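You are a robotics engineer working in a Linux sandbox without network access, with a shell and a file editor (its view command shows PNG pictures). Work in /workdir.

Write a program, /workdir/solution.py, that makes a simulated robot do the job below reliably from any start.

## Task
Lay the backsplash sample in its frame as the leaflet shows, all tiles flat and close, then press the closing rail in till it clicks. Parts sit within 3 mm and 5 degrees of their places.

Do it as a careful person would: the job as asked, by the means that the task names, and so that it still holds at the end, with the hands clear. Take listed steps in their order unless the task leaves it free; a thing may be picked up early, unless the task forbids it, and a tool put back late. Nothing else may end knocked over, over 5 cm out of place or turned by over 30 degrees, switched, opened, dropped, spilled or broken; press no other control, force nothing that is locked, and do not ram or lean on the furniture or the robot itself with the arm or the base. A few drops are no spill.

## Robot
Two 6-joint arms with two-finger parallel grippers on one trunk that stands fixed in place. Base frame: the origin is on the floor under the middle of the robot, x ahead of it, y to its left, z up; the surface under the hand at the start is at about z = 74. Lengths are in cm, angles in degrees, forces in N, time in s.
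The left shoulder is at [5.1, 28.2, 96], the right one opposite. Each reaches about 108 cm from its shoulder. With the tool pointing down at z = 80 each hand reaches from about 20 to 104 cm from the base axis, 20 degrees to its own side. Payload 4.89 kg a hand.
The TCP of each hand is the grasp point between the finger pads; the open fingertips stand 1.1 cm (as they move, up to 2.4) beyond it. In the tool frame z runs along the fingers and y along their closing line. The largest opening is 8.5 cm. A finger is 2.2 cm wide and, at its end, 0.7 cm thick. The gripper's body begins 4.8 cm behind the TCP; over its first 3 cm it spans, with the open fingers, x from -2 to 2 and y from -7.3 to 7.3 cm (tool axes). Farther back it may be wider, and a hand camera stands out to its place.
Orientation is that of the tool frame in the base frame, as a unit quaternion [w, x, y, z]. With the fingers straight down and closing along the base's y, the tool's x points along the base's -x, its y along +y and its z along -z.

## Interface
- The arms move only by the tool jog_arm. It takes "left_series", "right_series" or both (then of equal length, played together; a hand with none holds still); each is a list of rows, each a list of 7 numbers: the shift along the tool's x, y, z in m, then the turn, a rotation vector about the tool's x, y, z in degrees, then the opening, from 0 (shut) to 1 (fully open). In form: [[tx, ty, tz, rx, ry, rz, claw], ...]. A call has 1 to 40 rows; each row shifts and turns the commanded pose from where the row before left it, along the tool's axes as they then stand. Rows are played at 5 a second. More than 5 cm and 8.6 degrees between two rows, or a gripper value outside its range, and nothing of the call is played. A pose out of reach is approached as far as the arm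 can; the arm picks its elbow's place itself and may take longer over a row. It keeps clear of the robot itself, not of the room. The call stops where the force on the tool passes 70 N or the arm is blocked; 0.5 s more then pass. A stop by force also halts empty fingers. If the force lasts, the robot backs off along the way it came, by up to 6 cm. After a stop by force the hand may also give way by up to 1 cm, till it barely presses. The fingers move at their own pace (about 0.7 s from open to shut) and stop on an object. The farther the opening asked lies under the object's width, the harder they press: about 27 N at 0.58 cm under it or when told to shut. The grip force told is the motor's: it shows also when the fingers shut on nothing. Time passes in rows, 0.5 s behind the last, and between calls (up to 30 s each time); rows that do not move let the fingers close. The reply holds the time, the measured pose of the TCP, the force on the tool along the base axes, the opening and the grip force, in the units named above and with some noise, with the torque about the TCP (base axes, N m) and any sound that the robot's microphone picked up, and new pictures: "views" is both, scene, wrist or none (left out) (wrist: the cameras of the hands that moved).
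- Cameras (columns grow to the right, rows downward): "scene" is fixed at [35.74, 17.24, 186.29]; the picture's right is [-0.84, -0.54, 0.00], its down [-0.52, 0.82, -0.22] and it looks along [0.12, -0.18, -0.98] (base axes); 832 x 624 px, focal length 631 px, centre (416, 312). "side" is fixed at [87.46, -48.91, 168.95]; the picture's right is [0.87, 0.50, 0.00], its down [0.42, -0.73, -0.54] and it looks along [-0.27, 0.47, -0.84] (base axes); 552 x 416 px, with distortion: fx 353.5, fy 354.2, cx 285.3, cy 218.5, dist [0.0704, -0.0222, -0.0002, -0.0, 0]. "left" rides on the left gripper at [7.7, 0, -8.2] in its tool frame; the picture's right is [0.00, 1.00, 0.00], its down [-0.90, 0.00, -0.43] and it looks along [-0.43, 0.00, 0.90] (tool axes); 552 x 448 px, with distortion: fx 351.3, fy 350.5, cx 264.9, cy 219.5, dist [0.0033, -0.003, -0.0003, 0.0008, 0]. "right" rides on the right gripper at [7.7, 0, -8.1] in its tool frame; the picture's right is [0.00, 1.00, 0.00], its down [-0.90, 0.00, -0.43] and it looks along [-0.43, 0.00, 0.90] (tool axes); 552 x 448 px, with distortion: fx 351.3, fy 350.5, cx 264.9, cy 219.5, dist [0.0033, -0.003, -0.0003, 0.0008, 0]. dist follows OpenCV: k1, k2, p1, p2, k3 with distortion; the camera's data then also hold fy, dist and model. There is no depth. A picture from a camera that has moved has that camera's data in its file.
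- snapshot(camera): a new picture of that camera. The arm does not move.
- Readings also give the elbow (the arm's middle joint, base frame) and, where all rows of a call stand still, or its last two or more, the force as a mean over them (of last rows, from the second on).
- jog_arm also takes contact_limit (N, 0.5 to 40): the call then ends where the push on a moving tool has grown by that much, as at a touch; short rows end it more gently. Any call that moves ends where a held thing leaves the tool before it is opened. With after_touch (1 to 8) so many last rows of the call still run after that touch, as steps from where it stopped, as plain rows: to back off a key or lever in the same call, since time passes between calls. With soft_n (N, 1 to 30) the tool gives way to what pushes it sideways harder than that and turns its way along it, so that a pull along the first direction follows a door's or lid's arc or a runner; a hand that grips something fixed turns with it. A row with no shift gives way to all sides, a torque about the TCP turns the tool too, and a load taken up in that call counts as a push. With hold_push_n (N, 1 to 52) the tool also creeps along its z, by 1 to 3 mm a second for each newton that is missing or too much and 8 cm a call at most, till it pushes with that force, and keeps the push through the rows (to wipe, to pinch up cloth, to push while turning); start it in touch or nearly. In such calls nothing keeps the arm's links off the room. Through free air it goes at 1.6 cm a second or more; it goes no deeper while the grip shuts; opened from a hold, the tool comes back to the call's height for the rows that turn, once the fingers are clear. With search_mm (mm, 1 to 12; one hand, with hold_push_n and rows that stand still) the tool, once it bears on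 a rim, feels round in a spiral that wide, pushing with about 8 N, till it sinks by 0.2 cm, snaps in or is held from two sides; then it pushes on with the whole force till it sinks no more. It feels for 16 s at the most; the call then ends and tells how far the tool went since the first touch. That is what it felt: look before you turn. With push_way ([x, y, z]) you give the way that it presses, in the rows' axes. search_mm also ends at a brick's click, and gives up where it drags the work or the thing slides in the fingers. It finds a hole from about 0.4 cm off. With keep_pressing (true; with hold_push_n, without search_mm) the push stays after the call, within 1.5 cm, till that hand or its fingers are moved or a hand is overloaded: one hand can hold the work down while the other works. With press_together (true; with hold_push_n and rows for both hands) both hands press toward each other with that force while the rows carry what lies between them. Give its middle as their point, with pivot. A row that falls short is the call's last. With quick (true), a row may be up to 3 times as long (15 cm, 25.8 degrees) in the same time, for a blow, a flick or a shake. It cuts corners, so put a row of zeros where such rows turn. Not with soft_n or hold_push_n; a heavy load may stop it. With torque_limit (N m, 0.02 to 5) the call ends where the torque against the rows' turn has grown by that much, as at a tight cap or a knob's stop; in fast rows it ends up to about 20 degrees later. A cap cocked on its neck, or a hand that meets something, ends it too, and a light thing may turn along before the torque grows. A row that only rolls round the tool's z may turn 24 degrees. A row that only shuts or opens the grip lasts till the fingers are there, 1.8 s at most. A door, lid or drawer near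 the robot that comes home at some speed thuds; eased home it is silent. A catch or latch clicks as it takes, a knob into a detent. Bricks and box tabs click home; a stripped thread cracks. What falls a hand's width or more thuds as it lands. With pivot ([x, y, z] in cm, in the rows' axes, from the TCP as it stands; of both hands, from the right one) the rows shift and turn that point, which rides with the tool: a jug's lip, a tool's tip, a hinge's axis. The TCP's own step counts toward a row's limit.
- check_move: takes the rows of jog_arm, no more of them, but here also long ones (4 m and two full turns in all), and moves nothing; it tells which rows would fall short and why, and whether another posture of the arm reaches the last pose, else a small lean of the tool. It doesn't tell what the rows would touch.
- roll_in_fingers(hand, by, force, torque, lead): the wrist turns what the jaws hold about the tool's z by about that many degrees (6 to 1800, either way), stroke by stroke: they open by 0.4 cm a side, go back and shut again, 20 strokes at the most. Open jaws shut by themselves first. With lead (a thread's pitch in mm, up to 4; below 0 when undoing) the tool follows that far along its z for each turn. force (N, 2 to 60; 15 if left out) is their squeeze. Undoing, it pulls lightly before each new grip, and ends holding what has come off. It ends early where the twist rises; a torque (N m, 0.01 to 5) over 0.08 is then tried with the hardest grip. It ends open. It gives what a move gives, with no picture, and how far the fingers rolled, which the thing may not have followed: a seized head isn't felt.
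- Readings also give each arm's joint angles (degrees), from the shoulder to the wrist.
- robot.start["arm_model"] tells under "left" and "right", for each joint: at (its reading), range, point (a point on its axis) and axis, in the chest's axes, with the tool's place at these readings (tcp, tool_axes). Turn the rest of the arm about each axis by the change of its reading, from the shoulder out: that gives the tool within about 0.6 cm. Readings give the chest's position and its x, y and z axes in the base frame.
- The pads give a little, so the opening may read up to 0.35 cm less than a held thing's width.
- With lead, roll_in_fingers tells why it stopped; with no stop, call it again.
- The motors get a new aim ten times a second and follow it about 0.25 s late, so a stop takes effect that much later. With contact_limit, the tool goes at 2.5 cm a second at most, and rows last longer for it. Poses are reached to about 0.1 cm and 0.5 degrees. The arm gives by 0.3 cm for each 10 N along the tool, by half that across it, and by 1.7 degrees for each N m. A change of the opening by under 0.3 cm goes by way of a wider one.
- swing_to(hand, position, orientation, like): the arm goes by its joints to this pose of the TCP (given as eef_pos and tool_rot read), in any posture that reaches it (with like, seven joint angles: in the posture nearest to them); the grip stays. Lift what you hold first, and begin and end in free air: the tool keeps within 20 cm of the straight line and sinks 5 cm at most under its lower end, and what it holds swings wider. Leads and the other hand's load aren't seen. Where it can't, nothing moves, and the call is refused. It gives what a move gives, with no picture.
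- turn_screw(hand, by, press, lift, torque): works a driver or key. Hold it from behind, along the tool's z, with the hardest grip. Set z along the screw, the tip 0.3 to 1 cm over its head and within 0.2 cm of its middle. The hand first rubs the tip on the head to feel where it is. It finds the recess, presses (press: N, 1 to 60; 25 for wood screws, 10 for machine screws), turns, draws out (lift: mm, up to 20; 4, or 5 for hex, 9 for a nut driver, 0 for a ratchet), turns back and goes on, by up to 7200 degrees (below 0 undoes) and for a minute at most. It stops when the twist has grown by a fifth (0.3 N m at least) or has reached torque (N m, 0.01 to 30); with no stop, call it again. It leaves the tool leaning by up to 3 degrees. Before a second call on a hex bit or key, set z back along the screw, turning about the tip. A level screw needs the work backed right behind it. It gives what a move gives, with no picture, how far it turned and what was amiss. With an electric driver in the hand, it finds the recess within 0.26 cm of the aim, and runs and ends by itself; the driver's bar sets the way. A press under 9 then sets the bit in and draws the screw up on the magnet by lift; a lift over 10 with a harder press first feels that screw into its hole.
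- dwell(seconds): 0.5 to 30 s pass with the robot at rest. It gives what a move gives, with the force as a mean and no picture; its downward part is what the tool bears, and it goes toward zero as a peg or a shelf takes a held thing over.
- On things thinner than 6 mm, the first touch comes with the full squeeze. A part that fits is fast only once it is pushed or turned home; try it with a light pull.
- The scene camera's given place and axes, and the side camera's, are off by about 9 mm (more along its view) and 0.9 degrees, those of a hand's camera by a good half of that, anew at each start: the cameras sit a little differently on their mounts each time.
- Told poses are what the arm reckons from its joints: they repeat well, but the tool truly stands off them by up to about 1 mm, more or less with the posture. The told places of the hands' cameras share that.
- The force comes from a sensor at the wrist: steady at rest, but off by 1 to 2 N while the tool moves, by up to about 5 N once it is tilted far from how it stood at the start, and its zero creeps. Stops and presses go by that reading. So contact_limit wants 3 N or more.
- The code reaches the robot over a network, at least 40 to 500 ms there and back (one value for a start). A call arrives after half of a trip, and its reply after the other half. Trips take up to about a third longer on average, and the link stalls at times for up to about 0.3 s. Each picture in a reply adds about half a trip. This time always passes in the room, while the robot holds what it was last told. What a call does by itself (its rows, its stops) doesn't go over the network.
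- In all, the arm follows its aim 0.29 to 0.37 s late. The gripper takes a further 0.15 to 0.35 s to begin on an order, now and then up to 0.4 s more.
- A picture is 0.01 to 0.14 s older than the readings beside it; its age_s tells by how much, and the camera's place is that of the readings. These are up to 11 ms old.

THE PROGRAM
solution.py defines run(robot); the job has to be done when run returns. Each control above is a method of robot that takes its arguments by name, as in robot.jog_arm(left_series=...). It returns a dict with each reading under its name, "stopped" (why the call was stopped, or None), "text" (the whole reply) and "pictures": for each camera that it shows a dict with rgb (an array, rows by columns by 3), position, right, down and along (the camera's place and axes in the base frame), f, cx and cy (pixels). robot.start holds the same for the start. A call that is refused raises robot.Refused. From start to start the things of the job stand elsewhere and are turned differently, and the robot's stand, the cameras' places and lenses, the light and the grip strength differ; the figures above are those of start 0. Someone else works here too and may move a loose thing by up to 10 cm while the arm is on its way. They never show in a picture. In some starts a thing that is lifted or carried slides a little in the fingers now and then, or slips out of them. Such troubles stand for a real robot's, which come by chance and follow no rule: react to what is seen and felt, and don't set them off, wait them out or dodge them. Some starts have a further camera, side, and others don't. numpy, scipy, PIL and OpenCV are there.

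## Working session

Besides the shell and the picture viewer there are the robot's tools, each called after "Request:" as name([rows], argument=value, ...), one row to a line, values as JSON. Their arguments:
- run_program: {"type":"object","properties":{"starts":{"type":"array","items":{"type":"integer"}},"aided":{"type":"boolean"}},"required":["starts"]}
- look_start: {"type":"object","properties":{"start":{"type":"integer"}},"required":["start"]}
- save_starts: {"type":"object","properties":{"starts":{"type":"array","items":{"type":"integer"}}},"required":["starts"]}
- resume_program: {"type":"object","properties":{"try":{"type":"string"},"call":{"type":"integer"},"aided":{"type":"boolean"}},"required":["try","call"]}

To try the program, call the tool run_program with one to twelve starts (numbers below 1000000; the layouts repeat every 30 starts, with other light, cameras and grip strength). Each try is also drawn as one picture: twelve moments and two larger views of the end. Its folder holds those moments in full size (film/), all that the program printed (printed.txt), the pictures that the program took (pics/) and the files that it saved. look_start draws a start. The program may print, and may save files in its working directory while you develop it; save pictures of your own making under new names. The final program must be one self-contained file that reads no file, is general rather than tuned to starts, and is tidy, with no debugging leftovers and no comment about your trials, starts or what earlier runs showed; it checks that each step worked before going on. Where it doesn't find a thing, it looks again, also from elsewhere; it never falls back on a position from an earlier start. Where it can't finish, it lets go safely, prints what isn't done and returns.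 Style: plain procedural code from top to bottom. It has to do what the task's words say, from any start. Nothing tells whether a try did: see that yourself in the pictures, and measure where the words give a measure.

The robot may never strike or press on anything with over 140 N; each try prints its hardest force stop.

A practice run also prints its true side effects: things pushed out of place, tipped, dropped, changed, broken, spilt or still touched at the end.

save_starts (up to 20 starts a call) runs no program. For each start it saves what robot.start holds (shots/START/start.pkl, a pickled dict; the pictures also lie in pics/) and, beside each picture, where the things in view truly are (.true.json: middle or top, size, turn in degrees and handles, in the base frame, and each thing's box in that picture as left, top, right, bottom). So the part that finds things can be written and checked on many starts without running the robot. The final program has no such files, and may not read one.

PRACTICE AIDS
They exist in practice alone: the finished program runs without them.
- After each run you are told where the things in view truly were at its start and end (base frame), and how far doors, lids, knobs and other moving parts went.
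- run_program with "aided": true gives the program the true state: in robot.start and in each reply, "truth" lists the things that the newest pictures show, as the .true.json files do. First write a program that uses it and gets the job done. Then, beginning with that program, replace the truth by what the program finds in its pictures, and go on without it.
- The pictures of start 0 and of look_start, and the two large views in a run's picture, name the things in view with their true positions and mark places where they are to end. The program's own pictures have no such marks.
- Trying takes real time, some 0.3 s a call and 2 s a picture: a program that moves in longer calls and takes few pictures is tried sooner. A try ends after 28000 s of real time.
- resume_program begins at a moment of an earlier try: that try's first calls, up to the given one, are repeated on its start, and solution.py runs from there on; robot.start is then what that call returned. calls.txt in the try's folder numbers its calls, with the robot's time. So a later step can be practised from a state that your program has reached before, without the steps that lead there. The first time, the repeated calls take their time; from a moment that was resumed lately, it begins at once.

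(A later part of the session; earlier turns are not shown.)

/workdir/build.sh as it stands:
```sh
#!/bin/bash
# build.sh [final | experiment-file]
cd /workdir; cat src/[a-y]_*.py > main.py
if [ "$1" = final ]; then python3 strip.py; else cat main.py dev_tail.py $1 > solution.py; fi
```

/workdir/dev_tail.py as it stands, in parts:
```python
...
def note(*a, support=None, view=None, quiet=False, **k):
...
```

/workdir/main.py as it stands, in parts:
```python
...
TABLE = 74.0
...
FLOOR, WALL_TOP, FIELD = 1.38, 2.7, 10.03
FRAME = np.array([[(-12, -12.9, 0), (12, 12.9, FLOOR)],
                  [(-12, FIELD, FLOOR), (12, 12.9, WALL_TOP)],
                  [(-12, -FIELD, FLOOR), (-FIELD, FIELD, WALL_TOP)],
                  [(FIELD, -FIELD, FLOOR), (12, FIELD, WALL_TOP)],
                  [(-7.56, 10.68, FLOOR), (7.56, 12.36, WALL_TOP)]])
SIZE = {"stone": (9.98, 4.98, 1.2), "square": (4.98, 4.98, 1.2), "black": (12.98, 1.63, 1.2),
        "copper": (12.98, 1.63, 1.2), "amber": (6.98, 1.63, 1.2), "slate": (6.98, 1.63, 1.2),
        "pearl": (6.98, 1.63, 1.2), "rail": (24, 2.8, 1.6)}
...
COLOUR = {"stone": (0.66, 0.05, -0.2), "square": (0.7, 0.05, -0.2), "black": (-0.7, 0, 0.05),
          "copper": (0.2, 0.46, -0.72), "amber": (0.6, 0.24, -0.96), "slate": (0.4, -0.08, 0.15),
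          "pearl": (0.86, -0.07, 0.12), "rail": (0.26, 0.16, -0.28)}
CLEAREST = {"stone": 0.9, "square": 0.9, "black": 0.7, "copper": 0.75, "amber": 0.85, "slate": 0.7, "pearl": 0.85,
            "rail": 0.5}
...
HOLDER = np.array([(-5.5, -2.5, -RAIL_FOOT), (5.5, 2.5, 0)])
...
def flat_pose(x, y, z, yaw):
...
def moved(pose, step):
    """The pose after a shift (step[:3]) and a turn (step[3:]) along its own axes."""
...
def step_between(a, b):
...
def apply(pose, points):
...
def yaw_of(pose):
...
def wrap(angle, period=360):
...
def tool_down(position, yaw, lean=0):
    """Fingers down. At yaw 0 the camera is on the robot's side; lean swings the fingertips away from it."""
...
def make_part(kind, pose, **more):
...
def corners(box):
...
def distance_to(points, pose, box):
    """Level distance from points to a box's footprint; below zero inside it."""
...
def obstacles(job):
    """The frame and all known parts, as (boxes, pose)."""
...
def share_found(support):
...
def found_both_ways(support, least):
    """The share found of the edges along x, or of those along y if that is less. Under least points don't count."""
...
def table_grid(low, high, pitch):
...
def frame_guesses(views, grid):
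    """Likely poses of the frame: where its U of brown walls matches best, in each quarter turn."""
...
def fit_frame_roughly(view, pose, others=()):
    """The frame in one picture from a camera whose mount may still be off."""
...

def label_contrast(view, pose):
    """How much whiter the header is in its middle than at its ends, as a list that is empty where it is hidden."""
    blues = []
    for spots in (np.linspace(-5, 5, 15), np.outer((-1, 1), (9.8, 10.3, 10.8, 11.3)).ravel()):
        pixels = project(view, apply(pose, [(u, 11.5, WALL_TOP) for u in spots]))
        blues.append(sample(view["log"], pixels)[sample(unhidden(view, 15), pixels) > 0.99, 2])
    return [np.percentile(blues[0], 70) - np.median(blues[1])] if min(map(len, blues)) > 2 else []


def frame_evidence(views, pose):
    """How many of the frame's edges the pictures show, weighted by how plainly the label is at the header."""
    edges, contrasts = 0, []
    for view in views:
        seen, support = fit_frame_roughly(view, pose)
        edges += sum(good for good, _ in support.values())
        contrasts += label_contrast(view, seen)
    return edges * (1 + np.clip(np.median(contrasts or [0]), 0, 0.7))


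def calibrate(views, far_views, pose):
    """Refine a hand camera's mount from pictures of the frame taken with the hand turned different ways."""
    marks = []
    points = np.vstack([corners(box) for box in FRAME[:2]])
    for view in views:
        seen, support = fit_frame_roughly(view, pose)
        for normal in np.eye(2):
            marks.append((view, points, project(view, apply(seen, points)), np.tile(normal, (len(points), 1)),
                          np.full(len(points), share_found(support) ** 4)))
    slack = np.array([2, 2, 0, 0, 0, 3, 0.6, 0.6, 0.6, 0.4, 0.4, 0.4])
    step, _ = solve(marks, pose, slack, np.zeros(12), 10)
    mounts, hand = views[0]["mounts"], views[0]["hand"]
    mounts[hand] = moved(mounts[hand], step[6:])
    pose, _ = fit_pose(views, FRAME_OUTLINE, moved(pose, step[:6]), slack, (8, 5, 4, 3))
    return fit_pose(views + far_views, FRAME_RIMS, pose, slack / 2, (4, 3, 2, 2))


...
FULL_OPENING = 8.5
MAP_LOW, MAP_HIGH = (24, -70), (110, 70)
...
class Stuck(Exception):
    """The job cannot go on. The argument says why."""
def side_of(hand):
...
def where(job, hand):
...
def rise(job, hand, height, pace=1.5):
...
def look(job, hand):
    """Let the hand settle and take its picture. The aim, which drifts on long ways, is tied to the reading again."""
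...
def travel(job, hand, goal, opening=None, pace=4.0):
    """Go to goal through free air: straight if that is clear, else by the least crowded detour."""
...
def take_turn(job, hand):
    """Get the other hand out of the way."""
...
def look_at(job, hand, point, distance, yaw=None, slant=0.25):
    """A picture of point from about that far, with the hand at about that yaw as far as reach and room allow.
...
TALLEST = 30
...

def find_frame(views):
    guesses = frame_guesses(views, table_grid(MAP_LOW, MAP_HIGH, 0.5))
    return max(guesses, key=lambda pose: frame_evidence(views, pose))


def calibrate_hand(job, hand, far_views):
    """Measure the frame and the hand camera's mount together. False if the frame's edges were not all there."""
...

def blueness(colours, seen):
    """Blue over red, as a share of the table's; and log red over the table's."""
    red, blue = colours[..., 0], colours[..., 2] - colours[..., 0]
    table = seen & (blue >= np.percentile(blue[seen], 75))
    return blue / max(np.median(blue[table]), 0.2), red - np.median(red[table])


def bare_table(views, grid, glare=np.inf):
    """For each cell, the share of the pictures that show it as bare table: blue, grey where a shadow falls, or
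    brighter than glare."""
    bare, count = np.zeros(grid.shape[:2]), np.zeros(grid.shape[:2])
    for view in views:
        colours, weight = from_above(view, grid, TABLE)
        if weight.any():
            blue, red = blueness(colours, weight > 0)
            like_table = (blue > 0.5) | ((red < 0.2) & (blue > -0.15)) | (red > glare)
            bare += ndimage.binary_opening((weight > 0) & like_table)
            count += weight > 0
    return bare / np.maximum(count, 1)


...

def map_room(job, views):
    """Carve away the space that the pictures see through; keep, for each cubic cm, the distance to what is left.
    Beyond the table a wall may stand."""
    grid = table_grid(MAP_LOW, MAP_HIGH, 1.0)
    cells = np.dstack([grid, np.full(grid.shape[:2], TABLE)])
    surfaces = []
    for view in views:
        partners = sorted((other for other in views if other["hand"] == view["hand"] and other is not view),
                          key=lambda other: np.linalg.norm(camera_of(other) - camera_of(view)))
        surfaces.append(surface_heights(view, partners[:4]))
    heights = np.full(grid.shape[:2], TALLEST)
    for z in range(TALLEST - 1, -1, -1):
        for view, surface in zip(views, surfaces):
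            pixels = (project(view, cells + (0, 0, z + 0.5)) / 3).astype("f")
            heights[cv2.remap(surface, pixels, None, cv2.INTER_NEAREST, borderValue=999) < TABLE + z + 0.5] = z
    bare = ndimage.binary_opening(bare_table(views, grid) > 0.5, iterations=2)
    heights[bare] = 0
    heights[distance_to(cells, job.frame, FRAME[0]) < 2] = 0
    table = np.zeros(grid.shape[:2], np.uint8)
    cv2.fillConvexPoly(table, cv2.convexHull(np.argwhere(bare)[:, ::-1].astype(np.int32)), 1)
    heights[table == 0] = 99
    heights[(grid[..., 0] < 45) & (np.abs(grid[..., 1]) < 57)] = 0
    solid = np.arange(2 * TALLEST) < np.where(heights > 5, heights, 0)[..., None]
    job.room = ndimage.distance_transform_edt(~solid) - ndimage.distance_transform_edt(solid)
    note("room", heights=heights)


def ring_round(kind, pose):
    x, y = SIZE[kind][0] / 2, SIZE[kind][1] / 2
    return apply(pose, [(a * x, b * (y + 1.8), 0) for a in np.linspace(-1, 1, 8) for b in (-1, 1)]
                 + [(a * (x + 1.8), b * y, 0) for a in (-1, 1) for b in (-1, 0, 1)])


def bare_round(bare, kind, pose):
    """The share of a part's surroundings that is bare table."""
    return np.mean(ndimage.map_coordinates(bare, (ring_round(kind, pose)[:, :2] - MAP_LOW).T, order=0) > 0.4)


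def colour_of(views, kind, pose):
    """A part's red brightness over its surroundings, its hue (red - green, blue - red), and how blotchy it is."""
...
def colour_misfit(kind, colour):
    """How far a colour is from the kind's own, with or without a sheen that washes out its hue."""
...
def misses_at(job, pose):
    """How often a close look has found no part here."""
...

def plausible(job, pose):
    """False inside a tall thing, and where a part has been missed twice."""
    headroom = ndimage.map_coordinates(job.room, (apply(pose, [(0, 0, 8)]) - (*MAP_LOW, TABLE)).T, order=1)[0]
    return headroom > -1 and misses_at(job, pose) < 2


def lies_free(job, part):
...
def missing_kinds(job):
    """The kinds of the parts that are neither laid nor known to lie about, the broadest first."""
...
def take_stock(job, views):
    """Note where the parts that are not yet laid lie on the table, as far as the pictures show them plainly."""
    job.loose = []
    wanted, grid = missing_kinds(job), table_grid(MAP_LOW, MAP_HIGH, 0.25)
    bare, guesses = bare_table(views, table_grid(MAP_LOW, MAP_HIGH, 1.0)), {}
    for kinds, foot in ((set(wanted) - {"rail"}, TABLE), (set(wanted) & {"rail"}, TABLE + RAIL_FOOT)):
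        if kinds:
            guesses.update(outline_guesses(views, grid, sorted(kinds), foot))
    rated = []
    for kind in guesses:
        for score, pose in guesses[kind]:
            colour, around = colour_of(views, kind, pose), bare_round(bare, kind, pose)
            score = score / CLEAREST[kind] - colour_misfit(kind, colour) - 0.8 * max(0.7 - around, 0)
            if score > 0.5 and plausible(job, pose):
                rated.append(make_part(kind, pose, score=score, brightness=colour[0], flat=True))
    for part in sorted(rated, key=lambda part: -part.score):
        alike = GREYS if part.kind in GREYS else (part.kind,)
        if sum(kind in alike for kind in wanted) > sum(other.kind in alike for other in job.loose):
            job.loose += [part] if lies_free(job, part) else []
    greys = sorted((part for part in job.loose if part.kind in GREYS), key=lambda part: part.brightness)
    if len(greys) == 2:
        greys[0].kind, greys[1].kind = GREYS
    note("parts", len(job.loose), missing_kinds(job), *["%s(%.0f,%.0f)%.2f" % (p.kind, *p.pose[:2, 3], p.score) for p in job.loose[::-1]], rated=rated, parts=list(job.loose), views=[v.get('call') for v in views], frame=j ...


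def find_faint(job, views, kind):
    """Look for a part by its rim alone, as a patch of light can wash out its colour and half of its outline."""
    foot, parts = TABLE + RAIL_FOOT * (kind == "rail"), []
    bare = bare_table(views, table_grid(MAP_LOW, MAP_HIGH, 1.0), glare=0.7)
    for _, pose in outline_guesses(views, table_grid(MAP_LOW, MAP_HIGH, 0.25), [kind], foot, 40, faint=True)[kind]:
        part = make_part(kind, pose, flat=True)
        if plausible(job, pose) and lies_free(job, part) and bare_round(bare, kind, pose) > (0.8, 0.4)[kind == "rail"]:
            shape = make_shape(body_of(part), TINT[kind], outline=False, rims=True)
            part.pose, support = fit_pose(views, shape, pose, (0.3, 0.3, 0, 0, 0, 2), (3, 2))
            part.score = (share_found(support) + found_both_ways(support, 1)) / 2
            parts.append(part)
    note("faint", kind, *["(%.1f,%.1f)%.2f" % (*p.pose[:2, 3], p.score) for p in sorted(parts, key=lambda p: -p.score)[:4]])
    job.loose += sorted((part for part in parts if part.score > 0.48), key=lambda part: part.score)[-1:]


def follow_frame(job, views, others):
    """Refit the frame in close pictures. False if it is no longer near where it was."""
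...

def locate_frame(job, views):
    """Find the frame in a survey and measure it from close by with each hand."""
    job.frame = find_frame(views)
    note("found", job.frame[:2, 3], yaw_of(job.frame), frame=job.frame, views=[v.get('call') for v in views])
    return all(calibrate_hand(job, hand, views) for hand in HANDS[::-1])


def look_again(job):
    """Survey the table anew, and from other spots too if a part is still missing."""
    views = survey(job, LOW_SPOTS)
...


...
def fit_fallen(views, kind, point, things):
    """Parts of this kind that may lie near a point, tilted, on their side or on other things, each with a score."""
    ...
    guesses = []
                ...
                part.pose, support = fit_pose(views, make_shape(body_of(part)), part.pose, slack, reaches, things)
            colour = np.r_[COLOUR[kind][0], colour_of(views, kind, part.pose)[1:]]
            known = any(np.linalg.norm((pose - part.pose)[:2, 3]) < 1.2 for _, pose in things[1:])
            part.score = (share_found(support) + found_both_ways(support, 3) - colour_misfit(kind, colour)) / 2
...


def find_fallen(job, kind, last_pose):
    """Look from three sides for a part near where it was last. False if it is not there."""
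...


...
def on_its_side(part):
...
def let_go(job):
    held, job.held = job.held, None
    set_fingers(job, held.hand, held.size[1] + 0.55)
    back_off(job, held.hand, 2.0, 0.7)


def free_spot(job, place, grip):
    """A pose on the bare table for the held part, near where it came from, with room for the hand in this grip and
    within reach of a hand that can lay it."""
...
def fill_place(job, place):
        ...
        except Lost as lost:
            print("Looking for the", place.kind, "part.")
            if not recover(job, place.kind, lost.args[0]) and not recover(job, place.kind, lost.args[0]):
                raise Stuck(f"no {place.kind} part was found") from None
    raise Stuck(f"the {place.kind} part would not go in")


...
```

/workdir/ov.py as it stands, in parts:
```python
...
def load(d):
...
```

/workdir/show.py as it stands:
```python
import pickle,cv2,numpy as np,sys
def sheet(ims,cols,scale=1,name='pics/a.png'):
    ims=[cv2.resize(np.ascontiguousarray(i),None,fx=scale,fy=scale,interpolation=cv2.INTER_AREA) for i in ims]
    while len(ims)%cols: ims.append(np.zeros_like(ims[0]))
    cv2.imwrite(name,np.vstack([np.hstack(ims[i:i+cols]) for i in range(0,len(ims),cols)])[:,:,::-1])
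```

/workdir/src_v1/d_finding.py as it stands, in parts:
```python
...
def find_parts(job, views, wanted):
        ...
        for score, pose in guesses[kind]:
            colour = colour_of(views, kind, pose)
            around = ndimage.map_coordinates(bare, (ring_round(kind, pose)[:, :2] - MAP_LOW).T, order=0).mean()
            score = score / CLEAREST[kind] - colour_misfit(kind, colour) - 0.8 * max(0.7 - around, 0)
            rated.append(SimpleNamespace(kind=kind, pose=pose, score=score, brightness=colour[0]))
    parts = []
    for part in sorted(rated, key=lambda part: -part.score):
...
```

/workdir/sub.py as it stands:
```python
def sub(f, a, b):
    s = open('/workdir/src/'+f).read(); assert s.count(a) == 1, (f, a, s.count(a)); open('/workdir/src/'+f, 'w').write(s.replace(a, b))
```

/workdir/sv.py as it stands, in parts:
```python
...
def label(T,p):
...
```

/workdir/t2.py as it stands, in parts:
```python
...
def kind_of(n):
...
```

```bash
cd /workdir && python3 - <<'E'
from sub import sub
import re
f='d_finding.py'
s=open('src/'+f).read()
a=s.index('def find_frame(views):'); b=s.index('def blueness(')
s=s[:a]+'''def calibrate_hand(job, hand, far_views, guesses):
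    """Measure the frame and the hand camera's mount together, starting from each guess at the frame's pose.
    False if the frame's edges were not all there."""
    take_turn(job, hand)
    views = []
    for yaw, height, back in ((0, 26, 4), (90, 17, 1), (0, 17, 6), (-90, 17, 1)):
        goal = tool_down(job.frame[:3, 3] + (0, 0, height), yaw * side_of(hand))
        travel(job, hand, moved(goal, (back, 0, 0, 0, 0, 0)), FULL_OPENING)
        views.append(look(job, hand))
    mount, fits = job.mounts[hand], []
    for guess in guesses:
        pose, support = calibrate(views, [view for view in far_views if view["hand"] == hand], guess)
        fits.append((share_found(support), pose, job.mounts[hand]))
        job.mounts[hand] = mount
    share, pose, mount = max(fits, key=lambda fit: fit[0])
    note("calibrated", hand, step_between(job.frame, pose)[[0, 1, 5]], step_between(job.mounts[hand], mount), *[fit[0] for fit in fits], frame=pose)
    if share > 0.65:
        job.frame, job.mounts[hand] = pose, mount
    return share > 0.65


def locate_frame(job, views):
    """Find the frame in a survey, and measure from close by, with each hand, where it is and which way round."""
    guesses = frame_guesses(views, table_grid(MAP_LOW, MAP_HIGH, 0.5))
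    job.frame = max(guesses, key=lambda pose: frame_evidence(views, pose))
    note("found", job.frame[:2, 3], yaw_of(job.frame), frame=job.frame, views=[v.get('call') for v in views])
    guesses = frame_guesses(views, table_grid(job.frame[:2, 3] - 19, job.frame[:2, 3] + 19, 0.5))
    return calibrate_hand(job, "right", views, guesses) and calibrate_hand(job, "left", views, [job.frame])


'''+s[b:]
a=s.index('def locate_frame(job, views):\n    """Find the frame in a survey and measure'); b=s.index('def look_again(')
s=s[:a]+s[b:]
open('src/'+f,'w').write(s)
sub(f,'''def map_room(job, views):
    """Carve away the space that the pictures see through; keep, for each cubic cm, the distance to what is left.
    Beyond the table a wall may stand."""
''','''def measure_heights(views):
    """For each square cm, how high things may stand on it: what is left when the space that the pictures see through
    is carved away. Beyond the table a wall may stand."""
''')
sub(f,'''    heights[distance_to(cells, job.frame, FRAME[0]) < 2] = 0
''','')
sub(f,'''    solid = np.arange(2 * TALLEST) < np.where(heights > 5, heights, 0)[..., None]
    job.room = ndimage.distance_transform_edt(~solid) - ndimage.distance_transform_edt(solid)
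    note("room", heights=heights)
''','''    note("room", heights=heights)
    return heights


def map_room(job, heights):
    """Keep, for each cubic cm, the distance to the nearest tall thing. The frame and the parts are known to be low,
    though their plain faces tell the pictures little of their height."""
    gaps = np.min([distance_to(table_cells(), pose, boxes[0]) for boxes, pose in obstacles(job)], 0)
    things, _ = ndimage.label((heights > 5) & (gaps > 1.5))
    heights = np.where((things > 0) & np.isin(things, things[gaps > 4]), heights, 0)
    solid = np.arange(2 * TALLEST) < heights[..., None]
    job.room = ndimage.distance_transform_edt(~solid) - ndimage.distance_transform_edt(solid)
''')
sub(f,'''    grid = table_grid(MAP_LOW, MAP_HIGH, 1.0)
    cells = np.dstack([grid, np.full(grid.shape[:2], TABLE)])
    surfaces = []
''','''    cells, surfaces = table_cells(), []
''')
sub(f,'''    heights = np.full(grid.shape[:2], TALLEST)''','''    heights = np.full(cells.shape[:2], TALLEST)''')
sub(f,'''ndimage.binary_opening(bare_table(views, grid) > 0.5, iterations=2)''','''ndimage.binary_opening(bare_table(views) > 0.5, iterations=2)''')
sub(f,'''    table = np.zeros(grid.shape[:2], np.uint8)''','''    table = np.zeros(cells.shape[:2], np.uint8)''')
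sub(f,'''heights[(grid[..., 0] < 45) & (np.abs(grid[..., 1]) < 57)] = 0''','''heights[(cells[..., 0] < 45) & (np.abs(cells[..., 1]) < 57)] = 0''')
sub(f,'''def bare_table(views, grid, glare=np.inf):''','''def table_cells():
    grid = table_grid(MAP_LOW, MAP_HIGH, 1.0)
    return np.dstack([grid, np.full(grid.shape[:2], TABLE)])


def bare_table(views, glare=np.inf):''')
sub(f,'''    bare, count = np.zeros(grid.shape[:2]), np.zeros(grid.shape[:2])
''','''    grid = table_grid(MAP_LOW, MAP_HIGH, 1.0)
    bare, count = np.zeros(grid.shape[:2]), np.zeros(grid.shape[:2])
''')
sub(f,'''bare_table(views, table_grid(MAP_LOW, MAP_HIGH, 1.0)), {}''','''bare_table(views), {}''')
sub(f,'''bare_table(views, table_grid(MAP_LOW, MAP_HIGH, 1.0), glare=0.7)''','''bare_table(views, glare=0.7)''')
sub(f,'''def plausible(job, pose):
    """False inside a tall thing, and where a part has been missed twice."""
    headroom = ndimage.map_coordinates(job.room, (apply(pose, [(0, 0, 8)]) - (*MAP_LOW, TABLE)).T, order=1)[0]
    return headroom > -1 and misses_at(job, pose) < 2
''','''def doubt_about(job, pose):
    """What a find's score loses for lying deep inside a tall thing, and where parts have been missed before."""
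    headroom = ndimage.map_coordinates(job.room, (apply(pose, [(0, 0, 8)]) - (*MAP_LOW, TABLE)).T, order=1)[0]
    return 0.3 * max(-2 - headroom, 0) + 0.04 * misses_at(job, pose) ** 2
''')
sub(f,'''            colour, around = colour_of(views, kind, pose), bare_round(bare, kind, pose)
            score = score / CLEAREST[kind] - colour_misfit(kind, colour) - 0.8 * max(0.7 - around, 0)
            if score > 0.5 and plausible(job, pose):
''','''            colour = colour_of(views, kind, pose)
            score = score / CLEAREST[kind] - colour_misfit(kind, colour) - doubt_about(job, pose)
            score -= 0.8 * max(0.7 - bare_round(bare, kind, pose), 0)
            if score > 0.5:
''')
sub(f,'''        if plausible(job, pose) and lies_free(job, part) and bare_round(bare, kind, pose) > (0.8, 0.4)[kind == "rail"]:''','''        if lies_free(job, part) and bare_round(bare, kind, pose) > (0.4 if kind == "rail" else 0.8):''')
sub(f,'''            part.score = (share_found(support) + found_both_ways(support, 1)) / 2
''','''            part.score = (share_found(support) + found_both_ways(support, 1)) / 2 - doubt_about(job, pose)
''')
sub(f,'''            colour = np.r_[COLOUR[kind][0], colour_of(views, kind, part.pose)[1:]]
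''','''            colour = colour_of(views, kind, part.pose)
            colour[0] = np.clip(COLOUR[kind][0], colour[0] - 0.3, colour[0] + 9)
''')
a=open('src/'+f).read(); a=a[a.index('def find_fallen('):]
sub(f,a,'''def find_fallen(job, kind, last_pose, least):
    """Look from three sides for a part near where it was last. False if nothing there scores that much."""
    point = np.r_[last_pose[:2, 3], TABLE + FLOOR]
    rise(job, job.hand, max(TABLE + 12 - job.aim[job.hand][2, 3], 0))
    views = [look_at(job, job.hand, point, 31, yaw, 0.3) for yaw in (-120, 0, 120)]
    follow_frame(job, views, obstacles(job)[1:])
    note("fallen", kind, last_pose[:3, 3], fallen=(kind, last_pose, [v['call'] for v in views], obstacles(job), job.frame))
    parts = fit_fallen(views, kind, point, obstacles(job))
    for part in parts:
        part.score -= doubt_about(job, part.pose) + on_its_side(part) * 0.08 * (1 + misses_at(job, part.pose))
    found = sorted((part for part in parts if part.score > least), key=lambda part: part.score)[-1:]
    job.loose += found
    return bool(found)


def recover(job, kind, last_pose):
    """Find a part again: near where it was last, else anywhere on the table, else in the frame. The second time
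    round, a doubtful find near where it was last will do."""
    print("Looking for the", kind, "part.")
    for least in (0.62, 0.38):
        if last_pose is not None and find_fallen(job, kind, last_pose, least):
            return
        look_again(job)
        if any(part.kind == kind for part in job.loose) or find_fallen(job, kind, job.frame, 0.66):
            return
    raise Stuck(f"no {kind} part was found")


''')
sub('g_run.py','''            print("Looking for the", place.kind, "part.")
            if not recover(job, place.kind, lost.args[0]) and not recover(job, place.kind, lost.args[0]):
                raise Stuck(f"no {place.kind} part was found") from None
''','''            recover(job, place.kind, lost.args[0])
''')
sub('g_run.py','''    map_room(job, views)
    take_stock(job, views)
    if missing_kinds(job):
        look_again(job)
''','''    heights = measure_heights(views)
    map_room(job, heights)
    take_stock(job, views)
    if missing_kinds(job):
        look_again(job)
    map_room(job, heights)
''')
sub('e_picking.py','''    held = job.held
    grid = table_grid(MAP_LOW, MAP_HIGH, 1.0)
    cells = np.dstack([grid, np.full(grid.shape[:2], TABLE)])
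    room = np.min([job.room[..., 1] - 4] + [distance_to(cells, pose, boxes[0]) for boxes, pose in obstacles(job)], 0)
    if job.holder is not None:
        room = np.minimum(room, distance_to(cells, job.holder, HOLDER))
''','''    held, cells = job.held, table_cells()
    taken = [(pose, boxes[0]) for boxes, pose in obstacles(job)]
    taken += [(pose, HOLDER) for pose in job.missed + [job.holder] if pose is not None]
    room = np.min([job.room[..., 1] - 4] + [distance_to(cells, pose, box) for pose, box in taken], 0)
''')
s=open('src/b_vision.py').read()
a=s.index('def label_contrast('); b=s.index('def calibrate(')
s=s[:a]+'''def frame_evidence(views, pose):
    """How many points on the frame's edges the pictures show."""
    return sum(good for view in views for good, _ in fit_frame_roughly(view, pose)[1].values())


'''+s[b:]
open('src/b_vision.py','w').write(s)
E
./build.sh
cat > t43.py <<'E'
from ov import *
import main,time
main.note=lambda *a,**k:None
for d in sorted(sum([glob.glob('runs/'+a+'*') for a in sys.argv[1:]],[])):
    try:
        calls,notes,T,view=load(d); F=[t for t in T if 'frame' in t['name']][0]
        idx=[i for i,c in enumerate(calls) if i and c['pictures']]
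        n=[n for n in notes if ' found ' in n['text']][0]; n['views']
    except Exception as e: continue
    m=dict(n['mounts']); V=[view(i,m) for i in n['views']]
    G=frame_guesses(V, table_grid(MAP_LOW, MAP_HIGH, 0.5)); ev=[frame_evidence(V,g) for g in G]; b=G[np.argmax(ev)]
    wrong=max([0]+[e for e,g in zip(ev,G) if np.linalg.norm(g[:2,3]-F['centre'][:2])>6])
    G=frame_guesses(V, table_grid(b[:2,3]-19, b[:2,3]+19, 0.5))
    close=[i for i in idx if i>max(n['views'])][:4]; R=[]
    for g in G:
        mm=dict(m); C=[view(i,mm) for i in close]; far=[view(i,mm) for i in n['views']]
        for v in C+far: v['mounts']=mm
        p,s=calibrate(C,[v for v in far if v['hand']==C[0]['hand']],g); R.append((share_found(s),p))
    R.sort(key=lambda r:-r[0]); p=R[0][1]
    print(d[5:],'ev',max(ev),'wrong place',wrong,'cal',np.round([r[0] for r in R],2),'err',p[:2,3]-F['centre'][:2],round(wrap(yaw_of(p)-F['yaw']),1),flush=True)
E
timeout 575 python3 t43.py 024 020 015
```

```text
015_start17 ev 973 wrong place 0 cal [0.89 0.46 0.45 0.39] err [0.03 0.02] 0.1
015_start27 ev 1146 wrong place 0 cal [0.85 0.51 0.39 0.31] err [0.04 0.14] -0.4
020_start1 ev 1152 wrong place 220 cal [0.91 0.44 0.4  0.33] err [-0.05 -0.08] -0.0
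020_start20 ev 1179 wrong place 0 cal [0.95 0.51 0.46 0.44] err [-0.01 -0.06] -0.4
020_start24 ev 862 wrong place 212 cal [0.88 0.5  0.36 0.34] err [-0.09 -0.01] 0.4
020_start28 ev 1235 wrong place 0 cal [0.9  0.57 0.43 0.41] err [-0.01  0.04] 0.2
020_start4 ev 981 wrong place 0 cal [0.93 0.47 0.43 0.4 ] err [ 0.02 -0.06] -0.4
020_start6 ev 1215 wrong place 0 cal [0.84 0.49 0.48 0.44] err [ 0.02 -0.04] -0.5
024_start210 ev 1185 wrong place 318 cal [0.85 0.5  0.42 0.38] err [ 0.   -0.08] 0.0
024_start213 ev 708 wrong place 349 cal [0.83 0.51 0.45 0.41] err [ 0.04 -0.1 ] -0.3
024_start231 ev 849 wrong place 0 cal [0.92 0.39 0.35 0.34] err [-0.03 -0.14] -0.3
024_start232 ev 1090 wrong place 0 cal [0.9  0.44 0.37 0.35] err [0.02 0.01] -0.1
024_start24 ev 870 wrong place 215 cal [0.86 0.5  0.33 0.32] err [-0.08 -0.01] 0.4
024_start44 ev 1111 wrong place 0 cal [0.88 0.48 0.4  0.4 ] err [-0.02 -0.06] -0.4
```

```bash
cd /workdir && python3 - <<'E'
from sub import sub
sub('d_finding.py','np.clip(COLOUR[kind][0], colour[0] - 0.3, colour[0] + 9)','max(COLOUR[kind][0], colour[0] - 0.3)')
E
./build.sh
cat > t45.py <<'E'
"""fit_fallen on logged cases, with the scores that find_fallen uses"""
from ov import *
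from t2 import kind_of
import main
main.note=lambda *a,**k:None
for d in sorted(sum([glob.glob('runs/'+a+'*') for a in sys.argv[1:]],[])):
    try: calls,notes,T,view=load(d)
    except Exception: continue
    for n in notes:
        if 'fallen' in n:
            kind,last,idx,things,frame=n['fallen']; V=[view(i,n['mounts']) for i in idx]
            P=fit_fallen(V,kind,np.r_[last[:2,3],TABLE+FLOOR],things)
            for p in P: p.score-=0.08*on_its_side(p)
            P.sort(key=lambda p:-p.score); tr=[t for i in idx for t in calls[i].get('truth',[]) if kind_of(t['name'])==kind]
            def s(p):
                t=min(tr,key=lambda t:np.linalg.norm(p.pose[:2,3]-t['centre'][:2])) if tr else None
                return '%s w%.1f %.2f err %s'%(p.pose[:3,3].round(0),p.size[1],p.score,'%.1f z%.1f'%(np.linalg.norm(p.pose[:2,3]-t['centre'][:2]),t['centre'][2]) if t else '-')
            alt=[p for p in P if P and (p.size!=P[0].size or np.linalg.norm((p.pose-P[0].pose)[:2,3])>1.5)]
            print(d[5:],n['text'].split()[0],kind,*[s(p)+' |' for p in P[:1]+alt[:1]],flush=True)
E
timeout 575 python3 t45.py 024 020 019 018
```

```text
018_start27 #196 copper [ 58. -30.  74.] w1.6 0.99 err 0.0 z74.6 | [ 58. -30.  74.] w1.2 0.38 err 0.2 z74.6 |
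018_start27 #224 copper [61.  1. 75.] w1.6 0.86 err 0.1 z76.0 | [61.  1. 75.] w1.2 0.73 err 0.1 z76.0 |
018_start27 #238 copper [58.  1. 75.] w1.6 0.95 err 0.1 z76.0 | [58.  2. 76.] w1.6 0.47 err 1.8 z76.0 |
018_start27 #289 pearl [ 66. -43.  74.] w1.6 0.81 err 0.1 z74.6 | [ 65. -43.  74.] w1.2 0.43 err 0.4 z74.6 |
018_start27 #374 stone [57. -3. 75.] w5.0 0.98 err 0.0 z76.0 | [67.  2. 77.] w5.0 0.36 err 0.1 z76.0 |
018_start27 #388 stone [54. -3. 75.] w5.0 0.90 err 0.1 z76.0 | [59. -3. 76.] w5.0 0.30 err 4.6 z76.0 |
019_start27 #216 pearl [ 48. -24.  74.] w1.2 0.90 err 0.0 z74.8 | [ 48. -24.  74.] w1.6 0.68 err 0.2 z74.8 |
019_start27 #249 pearl [ 38. -18.  74.] w1.6 0.98 err 0.1 z74.6 | [ 38. -18.  74.] w1.2 0.59 err 0.2 z74.6 |
019_start27 #278 pearl [ 38. -18.  74.] w1.2 0.88 err 0.1 z74.8 | [ 38. -18.  74.] w1.6 0.75 err 0.1 z74.8 |
019_start27 #298 pearl [ 38. -18.  74.] w1.6 1.00 err 0.1 z74.6 | [ 38. -18.  74.] w1.2 0.48 err 0.3 z74.6 |
020_start20 #63 stone [57. 29. 74.] w5.0 0.84 err 0.1 z74.6 | [47. 37. 75.] w5.0 0.54 err 0.5 z74.6 |
020_start24 #444 stone [46. -8. 75.] w5.0 0.41 err 7.1 z76.0 | [36. -5. 77.] w5.0 0.34 err 0.2 z76.0 |
020_start24 #487 stone [46. -8. 75.] w5.0 0.45 err 7.1 z76.0 | [36. -5. 77.] w5.0 0.33 err 0.2 z76.0 |
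024_start210 #228 copper [ 54. -22.  74.] w1.6 0.93 err 0.1 z74.6 | [ 54. -19.  74.] w1.6 0.53 err 3.0 z74.6 |
024_start210 #285 square [ 66. -21.  74.] w5.0 0.88 err 0.1 z74.6 | [60. -8. 77.] w5.0 0.54 err 15.3 z74.6 |
024_start213 #173 black [ 61. -35.  74.] w1.2 0.59 err 0.1 z74.6 | [ 61. -35.  74.] w1.6 0.54 err 0.1 z74.6 |
024_start213 #187 black [ 61. -35.  74.] w1.2 0.69 err 0.1 z74.6 | [ 61. -35.  74.] w1.6 0.62 err 0.2 z74.6 |
024_start213 #201 black [ 61. -35.  74.] w1.2 0.73 err 0.0 z74.6 | [ 61. -35.  74.] w1.6 0.65 err 0.0 z74.6 |
024_start213 #244 black [81. -8. 76.] w1.6 0.41 err 34.0 z74.6 | [81. -1. 76.] w1.6 0.39 err 39.6 z74.6 |
024_start213 #258 black [79. -4. 77.] w1.6 0.36 err 36.8 z74.6 | [80. -5. 77.] w1.2 0.31 err 35.5 z74.6 |
024_start213 #301 black [81. -9. 76.] w1.6 0.48 err 33.3 z74.6 | [84.  3. 74.] w1.6 0.47 err 44.7 z74.6 |
024_start213 #315 black [81.  0. 76.] w1.6 0.66 err 41.1 z74.6 | [79. -3. 77.] w1.6 0.44 err 36.9 z74.6 |
024_start213 #358 black [82. -1. 74.] w1.2 0.63 err 40.5 z74.6 | [ 84. -10.  74.] w1.6 0.37 err 34.5 z74.6 |
024_start213 #371 black [81.  0. 76.] w1.6 0.65 err 40.8 z74.6 | [79. -3. 77.] w1.6 0.38 err 37.2 z74.6 |
024_start213 #413 black [82. -1. 74.] w1.2 0.44 err 39.9 z74.6 | [81. -1. 76.] w1.6 0.39 err 40.0 z74.6 |
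024_start213 #464 amber [ 58. -34.  74.] w1.6 0.92 err 0.1 z74.6 | [ 58. -34.  74.] w1.2 0.52 err 0.1 z74.6 |
024_start213 #476 amber [ 58. -34.  74.] w1.6 0.87 err 0.1 z74.6 | [ 58. -34.  74.] w1.2 0.53 err 0.1 z74.6 |
024_start213 #519 amber [77.  7. 77.] w1.6 0.44 err 44.8 z74.6 | [79.  4. 77.] w1.6 0.35 err 43.9 z74.6 |
024_start213 #526 amber [ 58. -34.  74.] w1.6 0.96 err 0.1 z74.6 | [ 58. -34.  74.] w1.2 0.56 err 0.1 z74.6 |
024_start213 #569 amber [77.  7. 77.] w1.6 0.54 err 44.8 z74.6 | [77.  7. 77.] w1.2 0.43 err 44.7 z74.6 |
024_start24 #98 stone [52. 30. 75.] w5.0 0.78 err 0.1 z74.6 | [65. 41. 75.] w5.0 0.48 err 0.6 z74.6 |
024_start24 #297 square [39. 14. 77.] w5.0 0.25 err 30.0 z74.6 | [40. 18. 74.] w5.0 0.19 err 26.1 z74.6 |
024_start24 #339 square [44.  8. 77.] w5.0 0.42 err 30.0 z74.6 | [53.  5. 77.] w5.0 0.27 err 28.8 z74.6 |
024_start24 #375 stone [40. 27. 74.] w5.0 0.41 err 0.1 z74.6 | [26. 31. 74.] w5.0 0.10 err 14.2 z74.6 |
024_start24 #420 stone [64. 34. 74.] w5.0 0.31 err 7.9 z74.6 | [66. 41. 75.] w5.0 0.25 err 0.4 z74.6 |
024_start24 #540 stone [55.  2. 77.] w5.0 0.95 err 0.0 z77.3 | [43.  3. 77.] w5.0 0.41 err 5.3 z76.0 |
```

```bash
cd /workdir && python3 - <<'E'
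from sub import sub
sub('d_finding.py','on_its_side(part) * 0.08 * (1 + misses_at(job, part.pose))','on_its_side(part) * 0.15 * (1 + misses_at(job, part.pose))')
E
./build.sh; grep -h 'refit black' runs/02[04]*/notes.txt | sed -E 's/ sup ([0-9.]+).*/ sup \1/' | cut -c1-130; python3 ov.py 024_start232 'refit black' 3 1.2
```

```text
#95 t221 refit black [ 0.08  0.06  0.   -0.9 ] 0.69 true[-0.11  0.1   0.  ] y-0.1 tilt0 sup 0.70
#159 t350 refit black [-0.05  0.36  0.    1.04] 0.55 true[-0.12  0.04  0.  ] y-0.0 tilt0 sup 0.55
#109 t254 refit black [ 0.2  -0.08  0.   -1.63] 0.67 true[-0.06 -0.    0.  ] y-0.4 tilt0 sup 0.81
#173 t389 refit black [ 0.03 -0.01  0.   -2.08] 0.58 true[-0.18  0.05  0.  ] y0.1 tilt0 sup 0.59
#131 t349 refit black [-0.    0.06  0.   -2.22] 0.6 true[ 0.   -0.06  0.  ] y0.2 tilt0 sup 0.62
#214 t536 refit black [ 0.14 -0.12  0.   -0.04] 0.6 true[-0.12  0.02  0.  ] y0.0 tilt0 sup 0.61
#231 t580 refit black [ 0.33  0.08  0.   -0.03] 0.66 true[-0.4  -0.01  0.  ] y0.0 tilt0 sup 0.67
#97 t241 refit black [0.21 0.11 0.   0.53] 0.53 true[-0.17  0.07  0.  ] y-0.5 tilt0 sup 0.54
#160 t382 refit black [ 0.19  0.16  0.   -2.39] 0.61 true[-0.14 -0.01  0.  ] y0.4 tilt0 sup 0.61
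#96 t233 refit black [0.24 0.03 0.   0.16] 0.5 true[-0.12  0.08  0.  ] y-0.2 tilt0 sup 0.51
#161 t373 refit black [ 0.03 -0.01  0.    0.46] 0.67 true[-0.12  0.07  0.  ] y0.5 tilt0 sup 0.74
#96 t229 refit black [-0.3  -0.04  0.   -0.59] 0.48 true[ 0.16 -0.11  0.  ] y-0.4 tilt0 sup 0.52
#161 t373 refit black [ 0.06  0.41  0.   -3.64] 0.53 true[-0.15  0.11  0.  ] y-0.4 tilt0 sup 0.54
#133 t340 refit black [-0.27  0.14  0.    0.68] 0.75 true[0.22 0.03 0.  ] y0.3 tilt0 sup 0.75
#196 t486 refit black [-0.03 -0.17  0.   -0.04] 1.0 true[0.09 0.02 0.  ] y0.0 tilt0 sup 0.81
#161 t395 refit black [-0.17 -0.01  0.    0.87] 0.75 true[0.07 0.04 0.  ] y0.1 tilt0 sup 0.64
#175 t431 refit black [-0.19  0.1   0.   -0.27] 1.0 true[ 0.11 -0.11  0.  ] y0.4 tilt0 sup 0.70
#189 t466 refit black [-0.   -0.2   0.    0.22] 0.9 true[0.09 0.22 0.  ] y0.1 tilt0 sup 0.44
#246 t639 refit black [ 0.13  0.07  0.   -0.02] 0.67 true[ 31.03 -18.64  -2.7 ] y-8.6 tilt0 sup 0.61
#303 t812 refit black [ 0.14  0.04  0.   -0.11] 0.67 true[ 31.05 -18.58  -2.7 ] y-8.5 tilt0 sup 0.65
#415 t1171 refit black [-0.04  0.12  0.   -2.29] 1.0 true[0.02 0.04 0.  ] y0.3 tilt0 sup 0.51
#131 t320 refit black [-0.26  0.08  0.    0.81] 1.0 true[-0.04 -0.06  0.  ] y0.2 tilt0 sup 0.87
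#196 t447 refit black [-0.92 -0.11  0.    0.54] 0.72 true[ 1.11 -0.26  0.  ] y-0.5 tilt0 sup 0.56
#217 t496 refit black [ 0.8   0.01  0.   -0.29] 0.75 true[ 0.33 -0.    0.  ] y0.3 tilt0 sup 0.91
#159 t428 refit black [-0.03  0.11  0.   -1.13] 0.87 true[ 0.03 -0.11  0.  ] y-0.9 tilt0 sup 0.68
#223 t571 refit black [-0.02  0.18  0.   -0.31] 0.67 true[-0.   -0.03  0.  ] y0.3 tilt0 sup 0.72
#132 t323 refit black [0.15 0.03 0.   1.29] 1.0 true[-0.01 -0.03  0.  ] y-0.3 tilt0 sup 0.62
#196 t442 refit black [-0.05  0.25  0.    1.54] 0.76 true[-0.1   0.07  0.  ] y-0.5 tilt0 sup 0.52
```

View /workdir/pics/a.png

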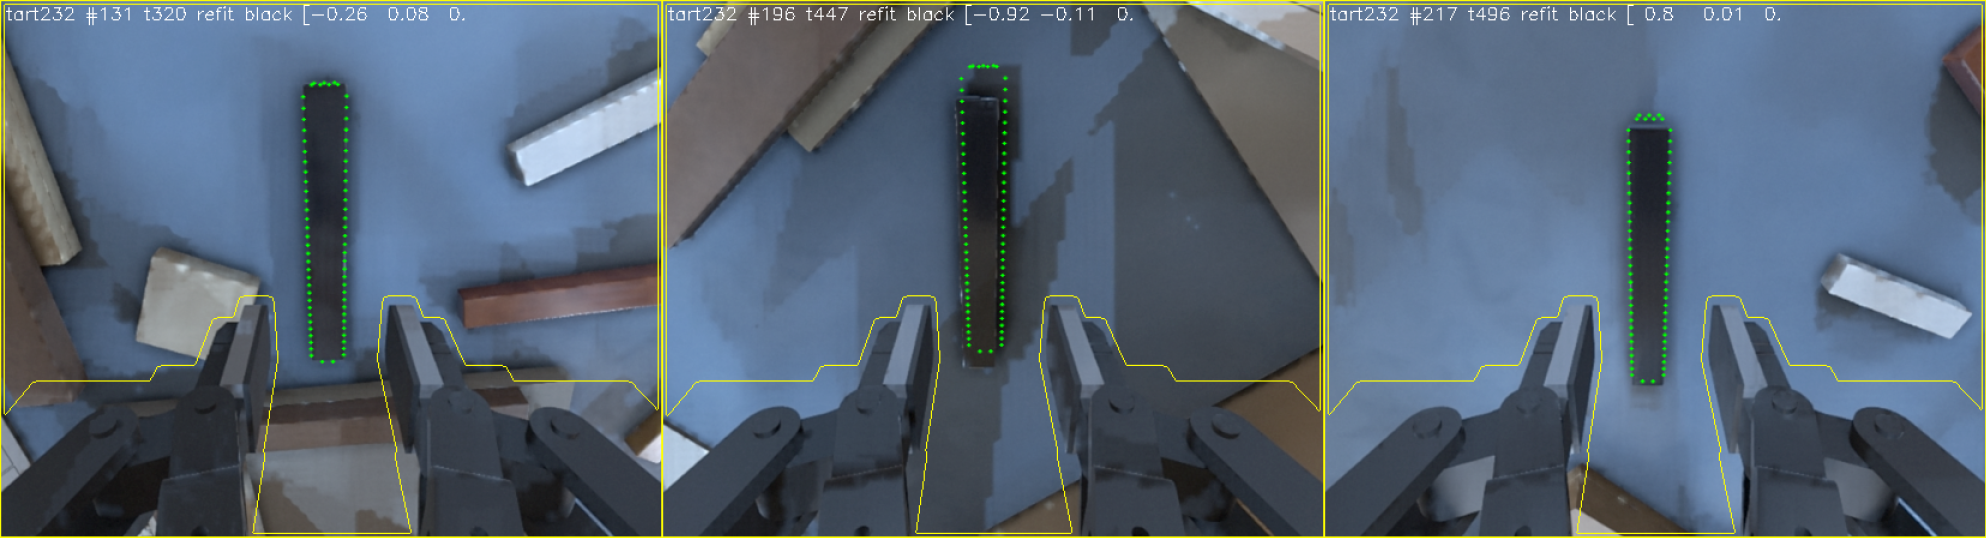

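```bash
cd /workdir && cat > t42.py <<'E'
"""strict take_stock on the first logged survey of each run"""
from ov import *
from t2 import kind_of
import main,time
R=[]; ims=[]
main.note=lambda *a,**k:R.append(k)
for d in sorted(sum([glob.glob('runs/'+a+'*') for a in sys.argv[1:]],[])):
    try:
        calls,notes,T,view=load(d); H=[n for n in notes if 'heights' in n][0]['heights']
        n=[n for n in notes if 'rated' in n][0]; V=[view(i,n['mounts']) for i in n['views']]
        job=SimpleNamespace(frame=n['frame'],laid=[],loose=[],missed=[])
    except Exception as e: continue
    map_room(job,H); take_stock(job,V)
    err=lambda p:min(np.linalg.norm((p.pose[:3,3]-t['centre'])[:2]) for t in T if kind_of(t['name'])==p.kind)
    anyerr=lambda p:min(np.linalg.norm((p.pose[:3,3]-t['centre'])[:2]) for t in T if kind_of(t['name']).replace('pearl','slate')==p.kind.replace('pearl','slate'))
    print(d[5:],missing_kinds(job),'worst %.2f'%max(map(err,job.loose)),'low',*['%s %.2f'%(p.kind,p.score) for p in job.loose[-2:]],'| false',*['%s(%.0f,%.0f)%.2f'%(p.kind,*p.pose[:2,3],p.score) for p in R[-1]['rated'] if anyerr(p)>2],'doubt',max(doubt_about(job,flat_pose(*t['centre'][:2],74,0)) for t in T if kind_of(t['name']) in SIZE).__round__(2),flush=True)
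    map_room(job,H); h=(job.room<0).sum(2)
    im=cv2.resize(cv2.applyColorMap(np.clip(h*8,0,255).astype(np.uint8),cv2.COLORMAP_VIRIDIS)[:,:,::-1],None,fx=3,fy=3,interpolation=cv2.INTER_NEAREST)
    for b,p in obstacles(job): cv2.polylines(im,[((apply(p,corners(b[0])[[0,2,6,4]])[:,:2]-MAP_LOW+.5)[:,::-1]*3).astype(np.int32)],True,(255,255,255))
    ims.append(im[::-1,::-1].copy())
sheet(ims,4,1)
E
timeout 575 python3 t42.py 024 020 015 023_start231
```

```text
015_start17 [] worst 0.20 low rail 0.81 stone 0.80 | false doubt 0.0
015_start27 [] worst 0.25 low slate 0.91 rail 0.76 | false rail(71,-3)0.55 doubt 0.0
020_start1 [] worst 0.43 low rail 0.72 black 0.70 | false doubt 0.0
020_start20 [] worst 0.18 low stone 0.93 rail 0.75 | false square(46,36)0.51 rail(74,0)0.51 doubt 0.0
020_start24 ['stone'] worst 0.25 low amber 0.84 rail 0.76 | false doubt 0.0
020_start28 [] worst 0.35 low black 0.88 black 0.79 | false doubt 0.0
020_start4 [] worst 0.22 low stone 0.87 rail 0.77 | false rail(88,4)0.51 doubt 0.0
020_start6 [] worst 0.54 low black 0.82 rail 0.75 | false rail(74,5)0.63 doubt 0.0
023_start231 [] worst 0.25 low stone 0.89 rail 0.81 | false black(63,-66)0.60 pearl(97,-32)0.53 square(56,39)0.55 doubt 0.0
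024_start210 ['stone'] worst 0.25 low black 0.88 rail 0.74 | false doubt 0.0
024_start213 ['stone', 'stone'] worst 0.50 low stone 0.64 black 0.61 | false doubt 0.0
```

View /workdir/pics/a.png

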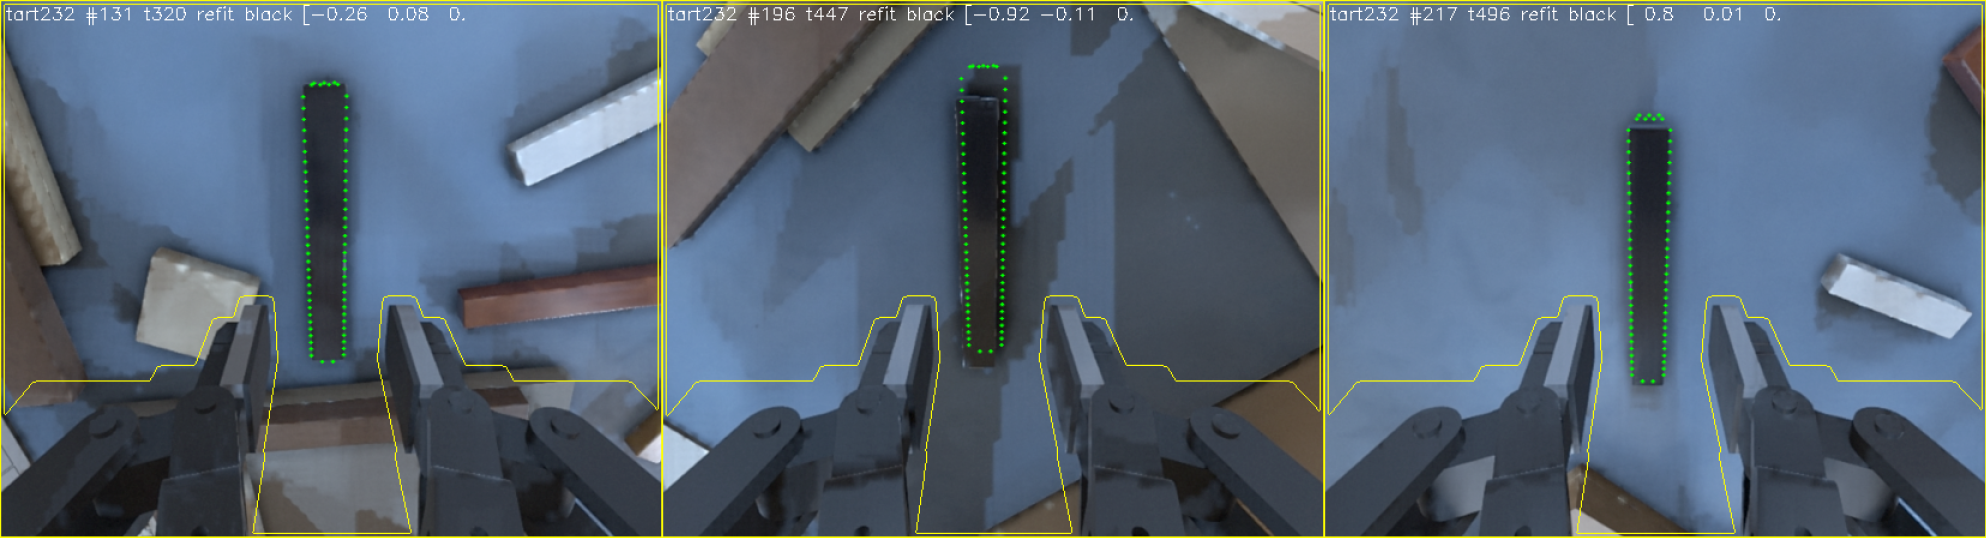

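```bash
cd /workdir && cat > t46.py <<'E'
from ov import *
from t2 import kind_of
ims=[]
for d in sorted(sum([glob.glob('runs/'+a+'*') for a in sys.argv[1:]],[])):
    try:
        calls,notes,T,view=load(d); H=[n for n in notes if 'heights' in n][0]['heights']; n=[n for n in notes if 'rated' in n][0]
    except Exception as e: continue
    job=SimpleNamespace(frame=n['frame'],laid=[],missed=[],loose=[make_part(kind_of(t['name']),flat_pose(*t['centre'][:2],74,t['yaw'])) for t in T if kind_of(t['name']) in SIZE])
    map_room(job,H); h=(job.room<0).sum(2)
    im=cv2.resize(cv2.applyColorMap(np.clip(h*8,0,255).astype(np.uint8),cv2.COLORMAP_VIRIDIS)[:,:,::-1],None,fx=3,fy=3,interpolation=cv2.INTER_NEAREST)
    for b,p in obstacles(job): cv2.polylines(im,[((apply(p,corners(b[0])[[0,2,6,4]])[:,:2]-MAP_LOW+.5)[:,::-1]*3).astype(np.int32)],True,(255,255,255))
    im=im[::-1,::-1].copy(); cv2.putText(im,d[5:],(20,250),0,.5,(255,255,255)); ims.append(im)
sheet(ims[:12],4,1)
E
python3 t46.py 024 020 015
```

```text
(no output)
```

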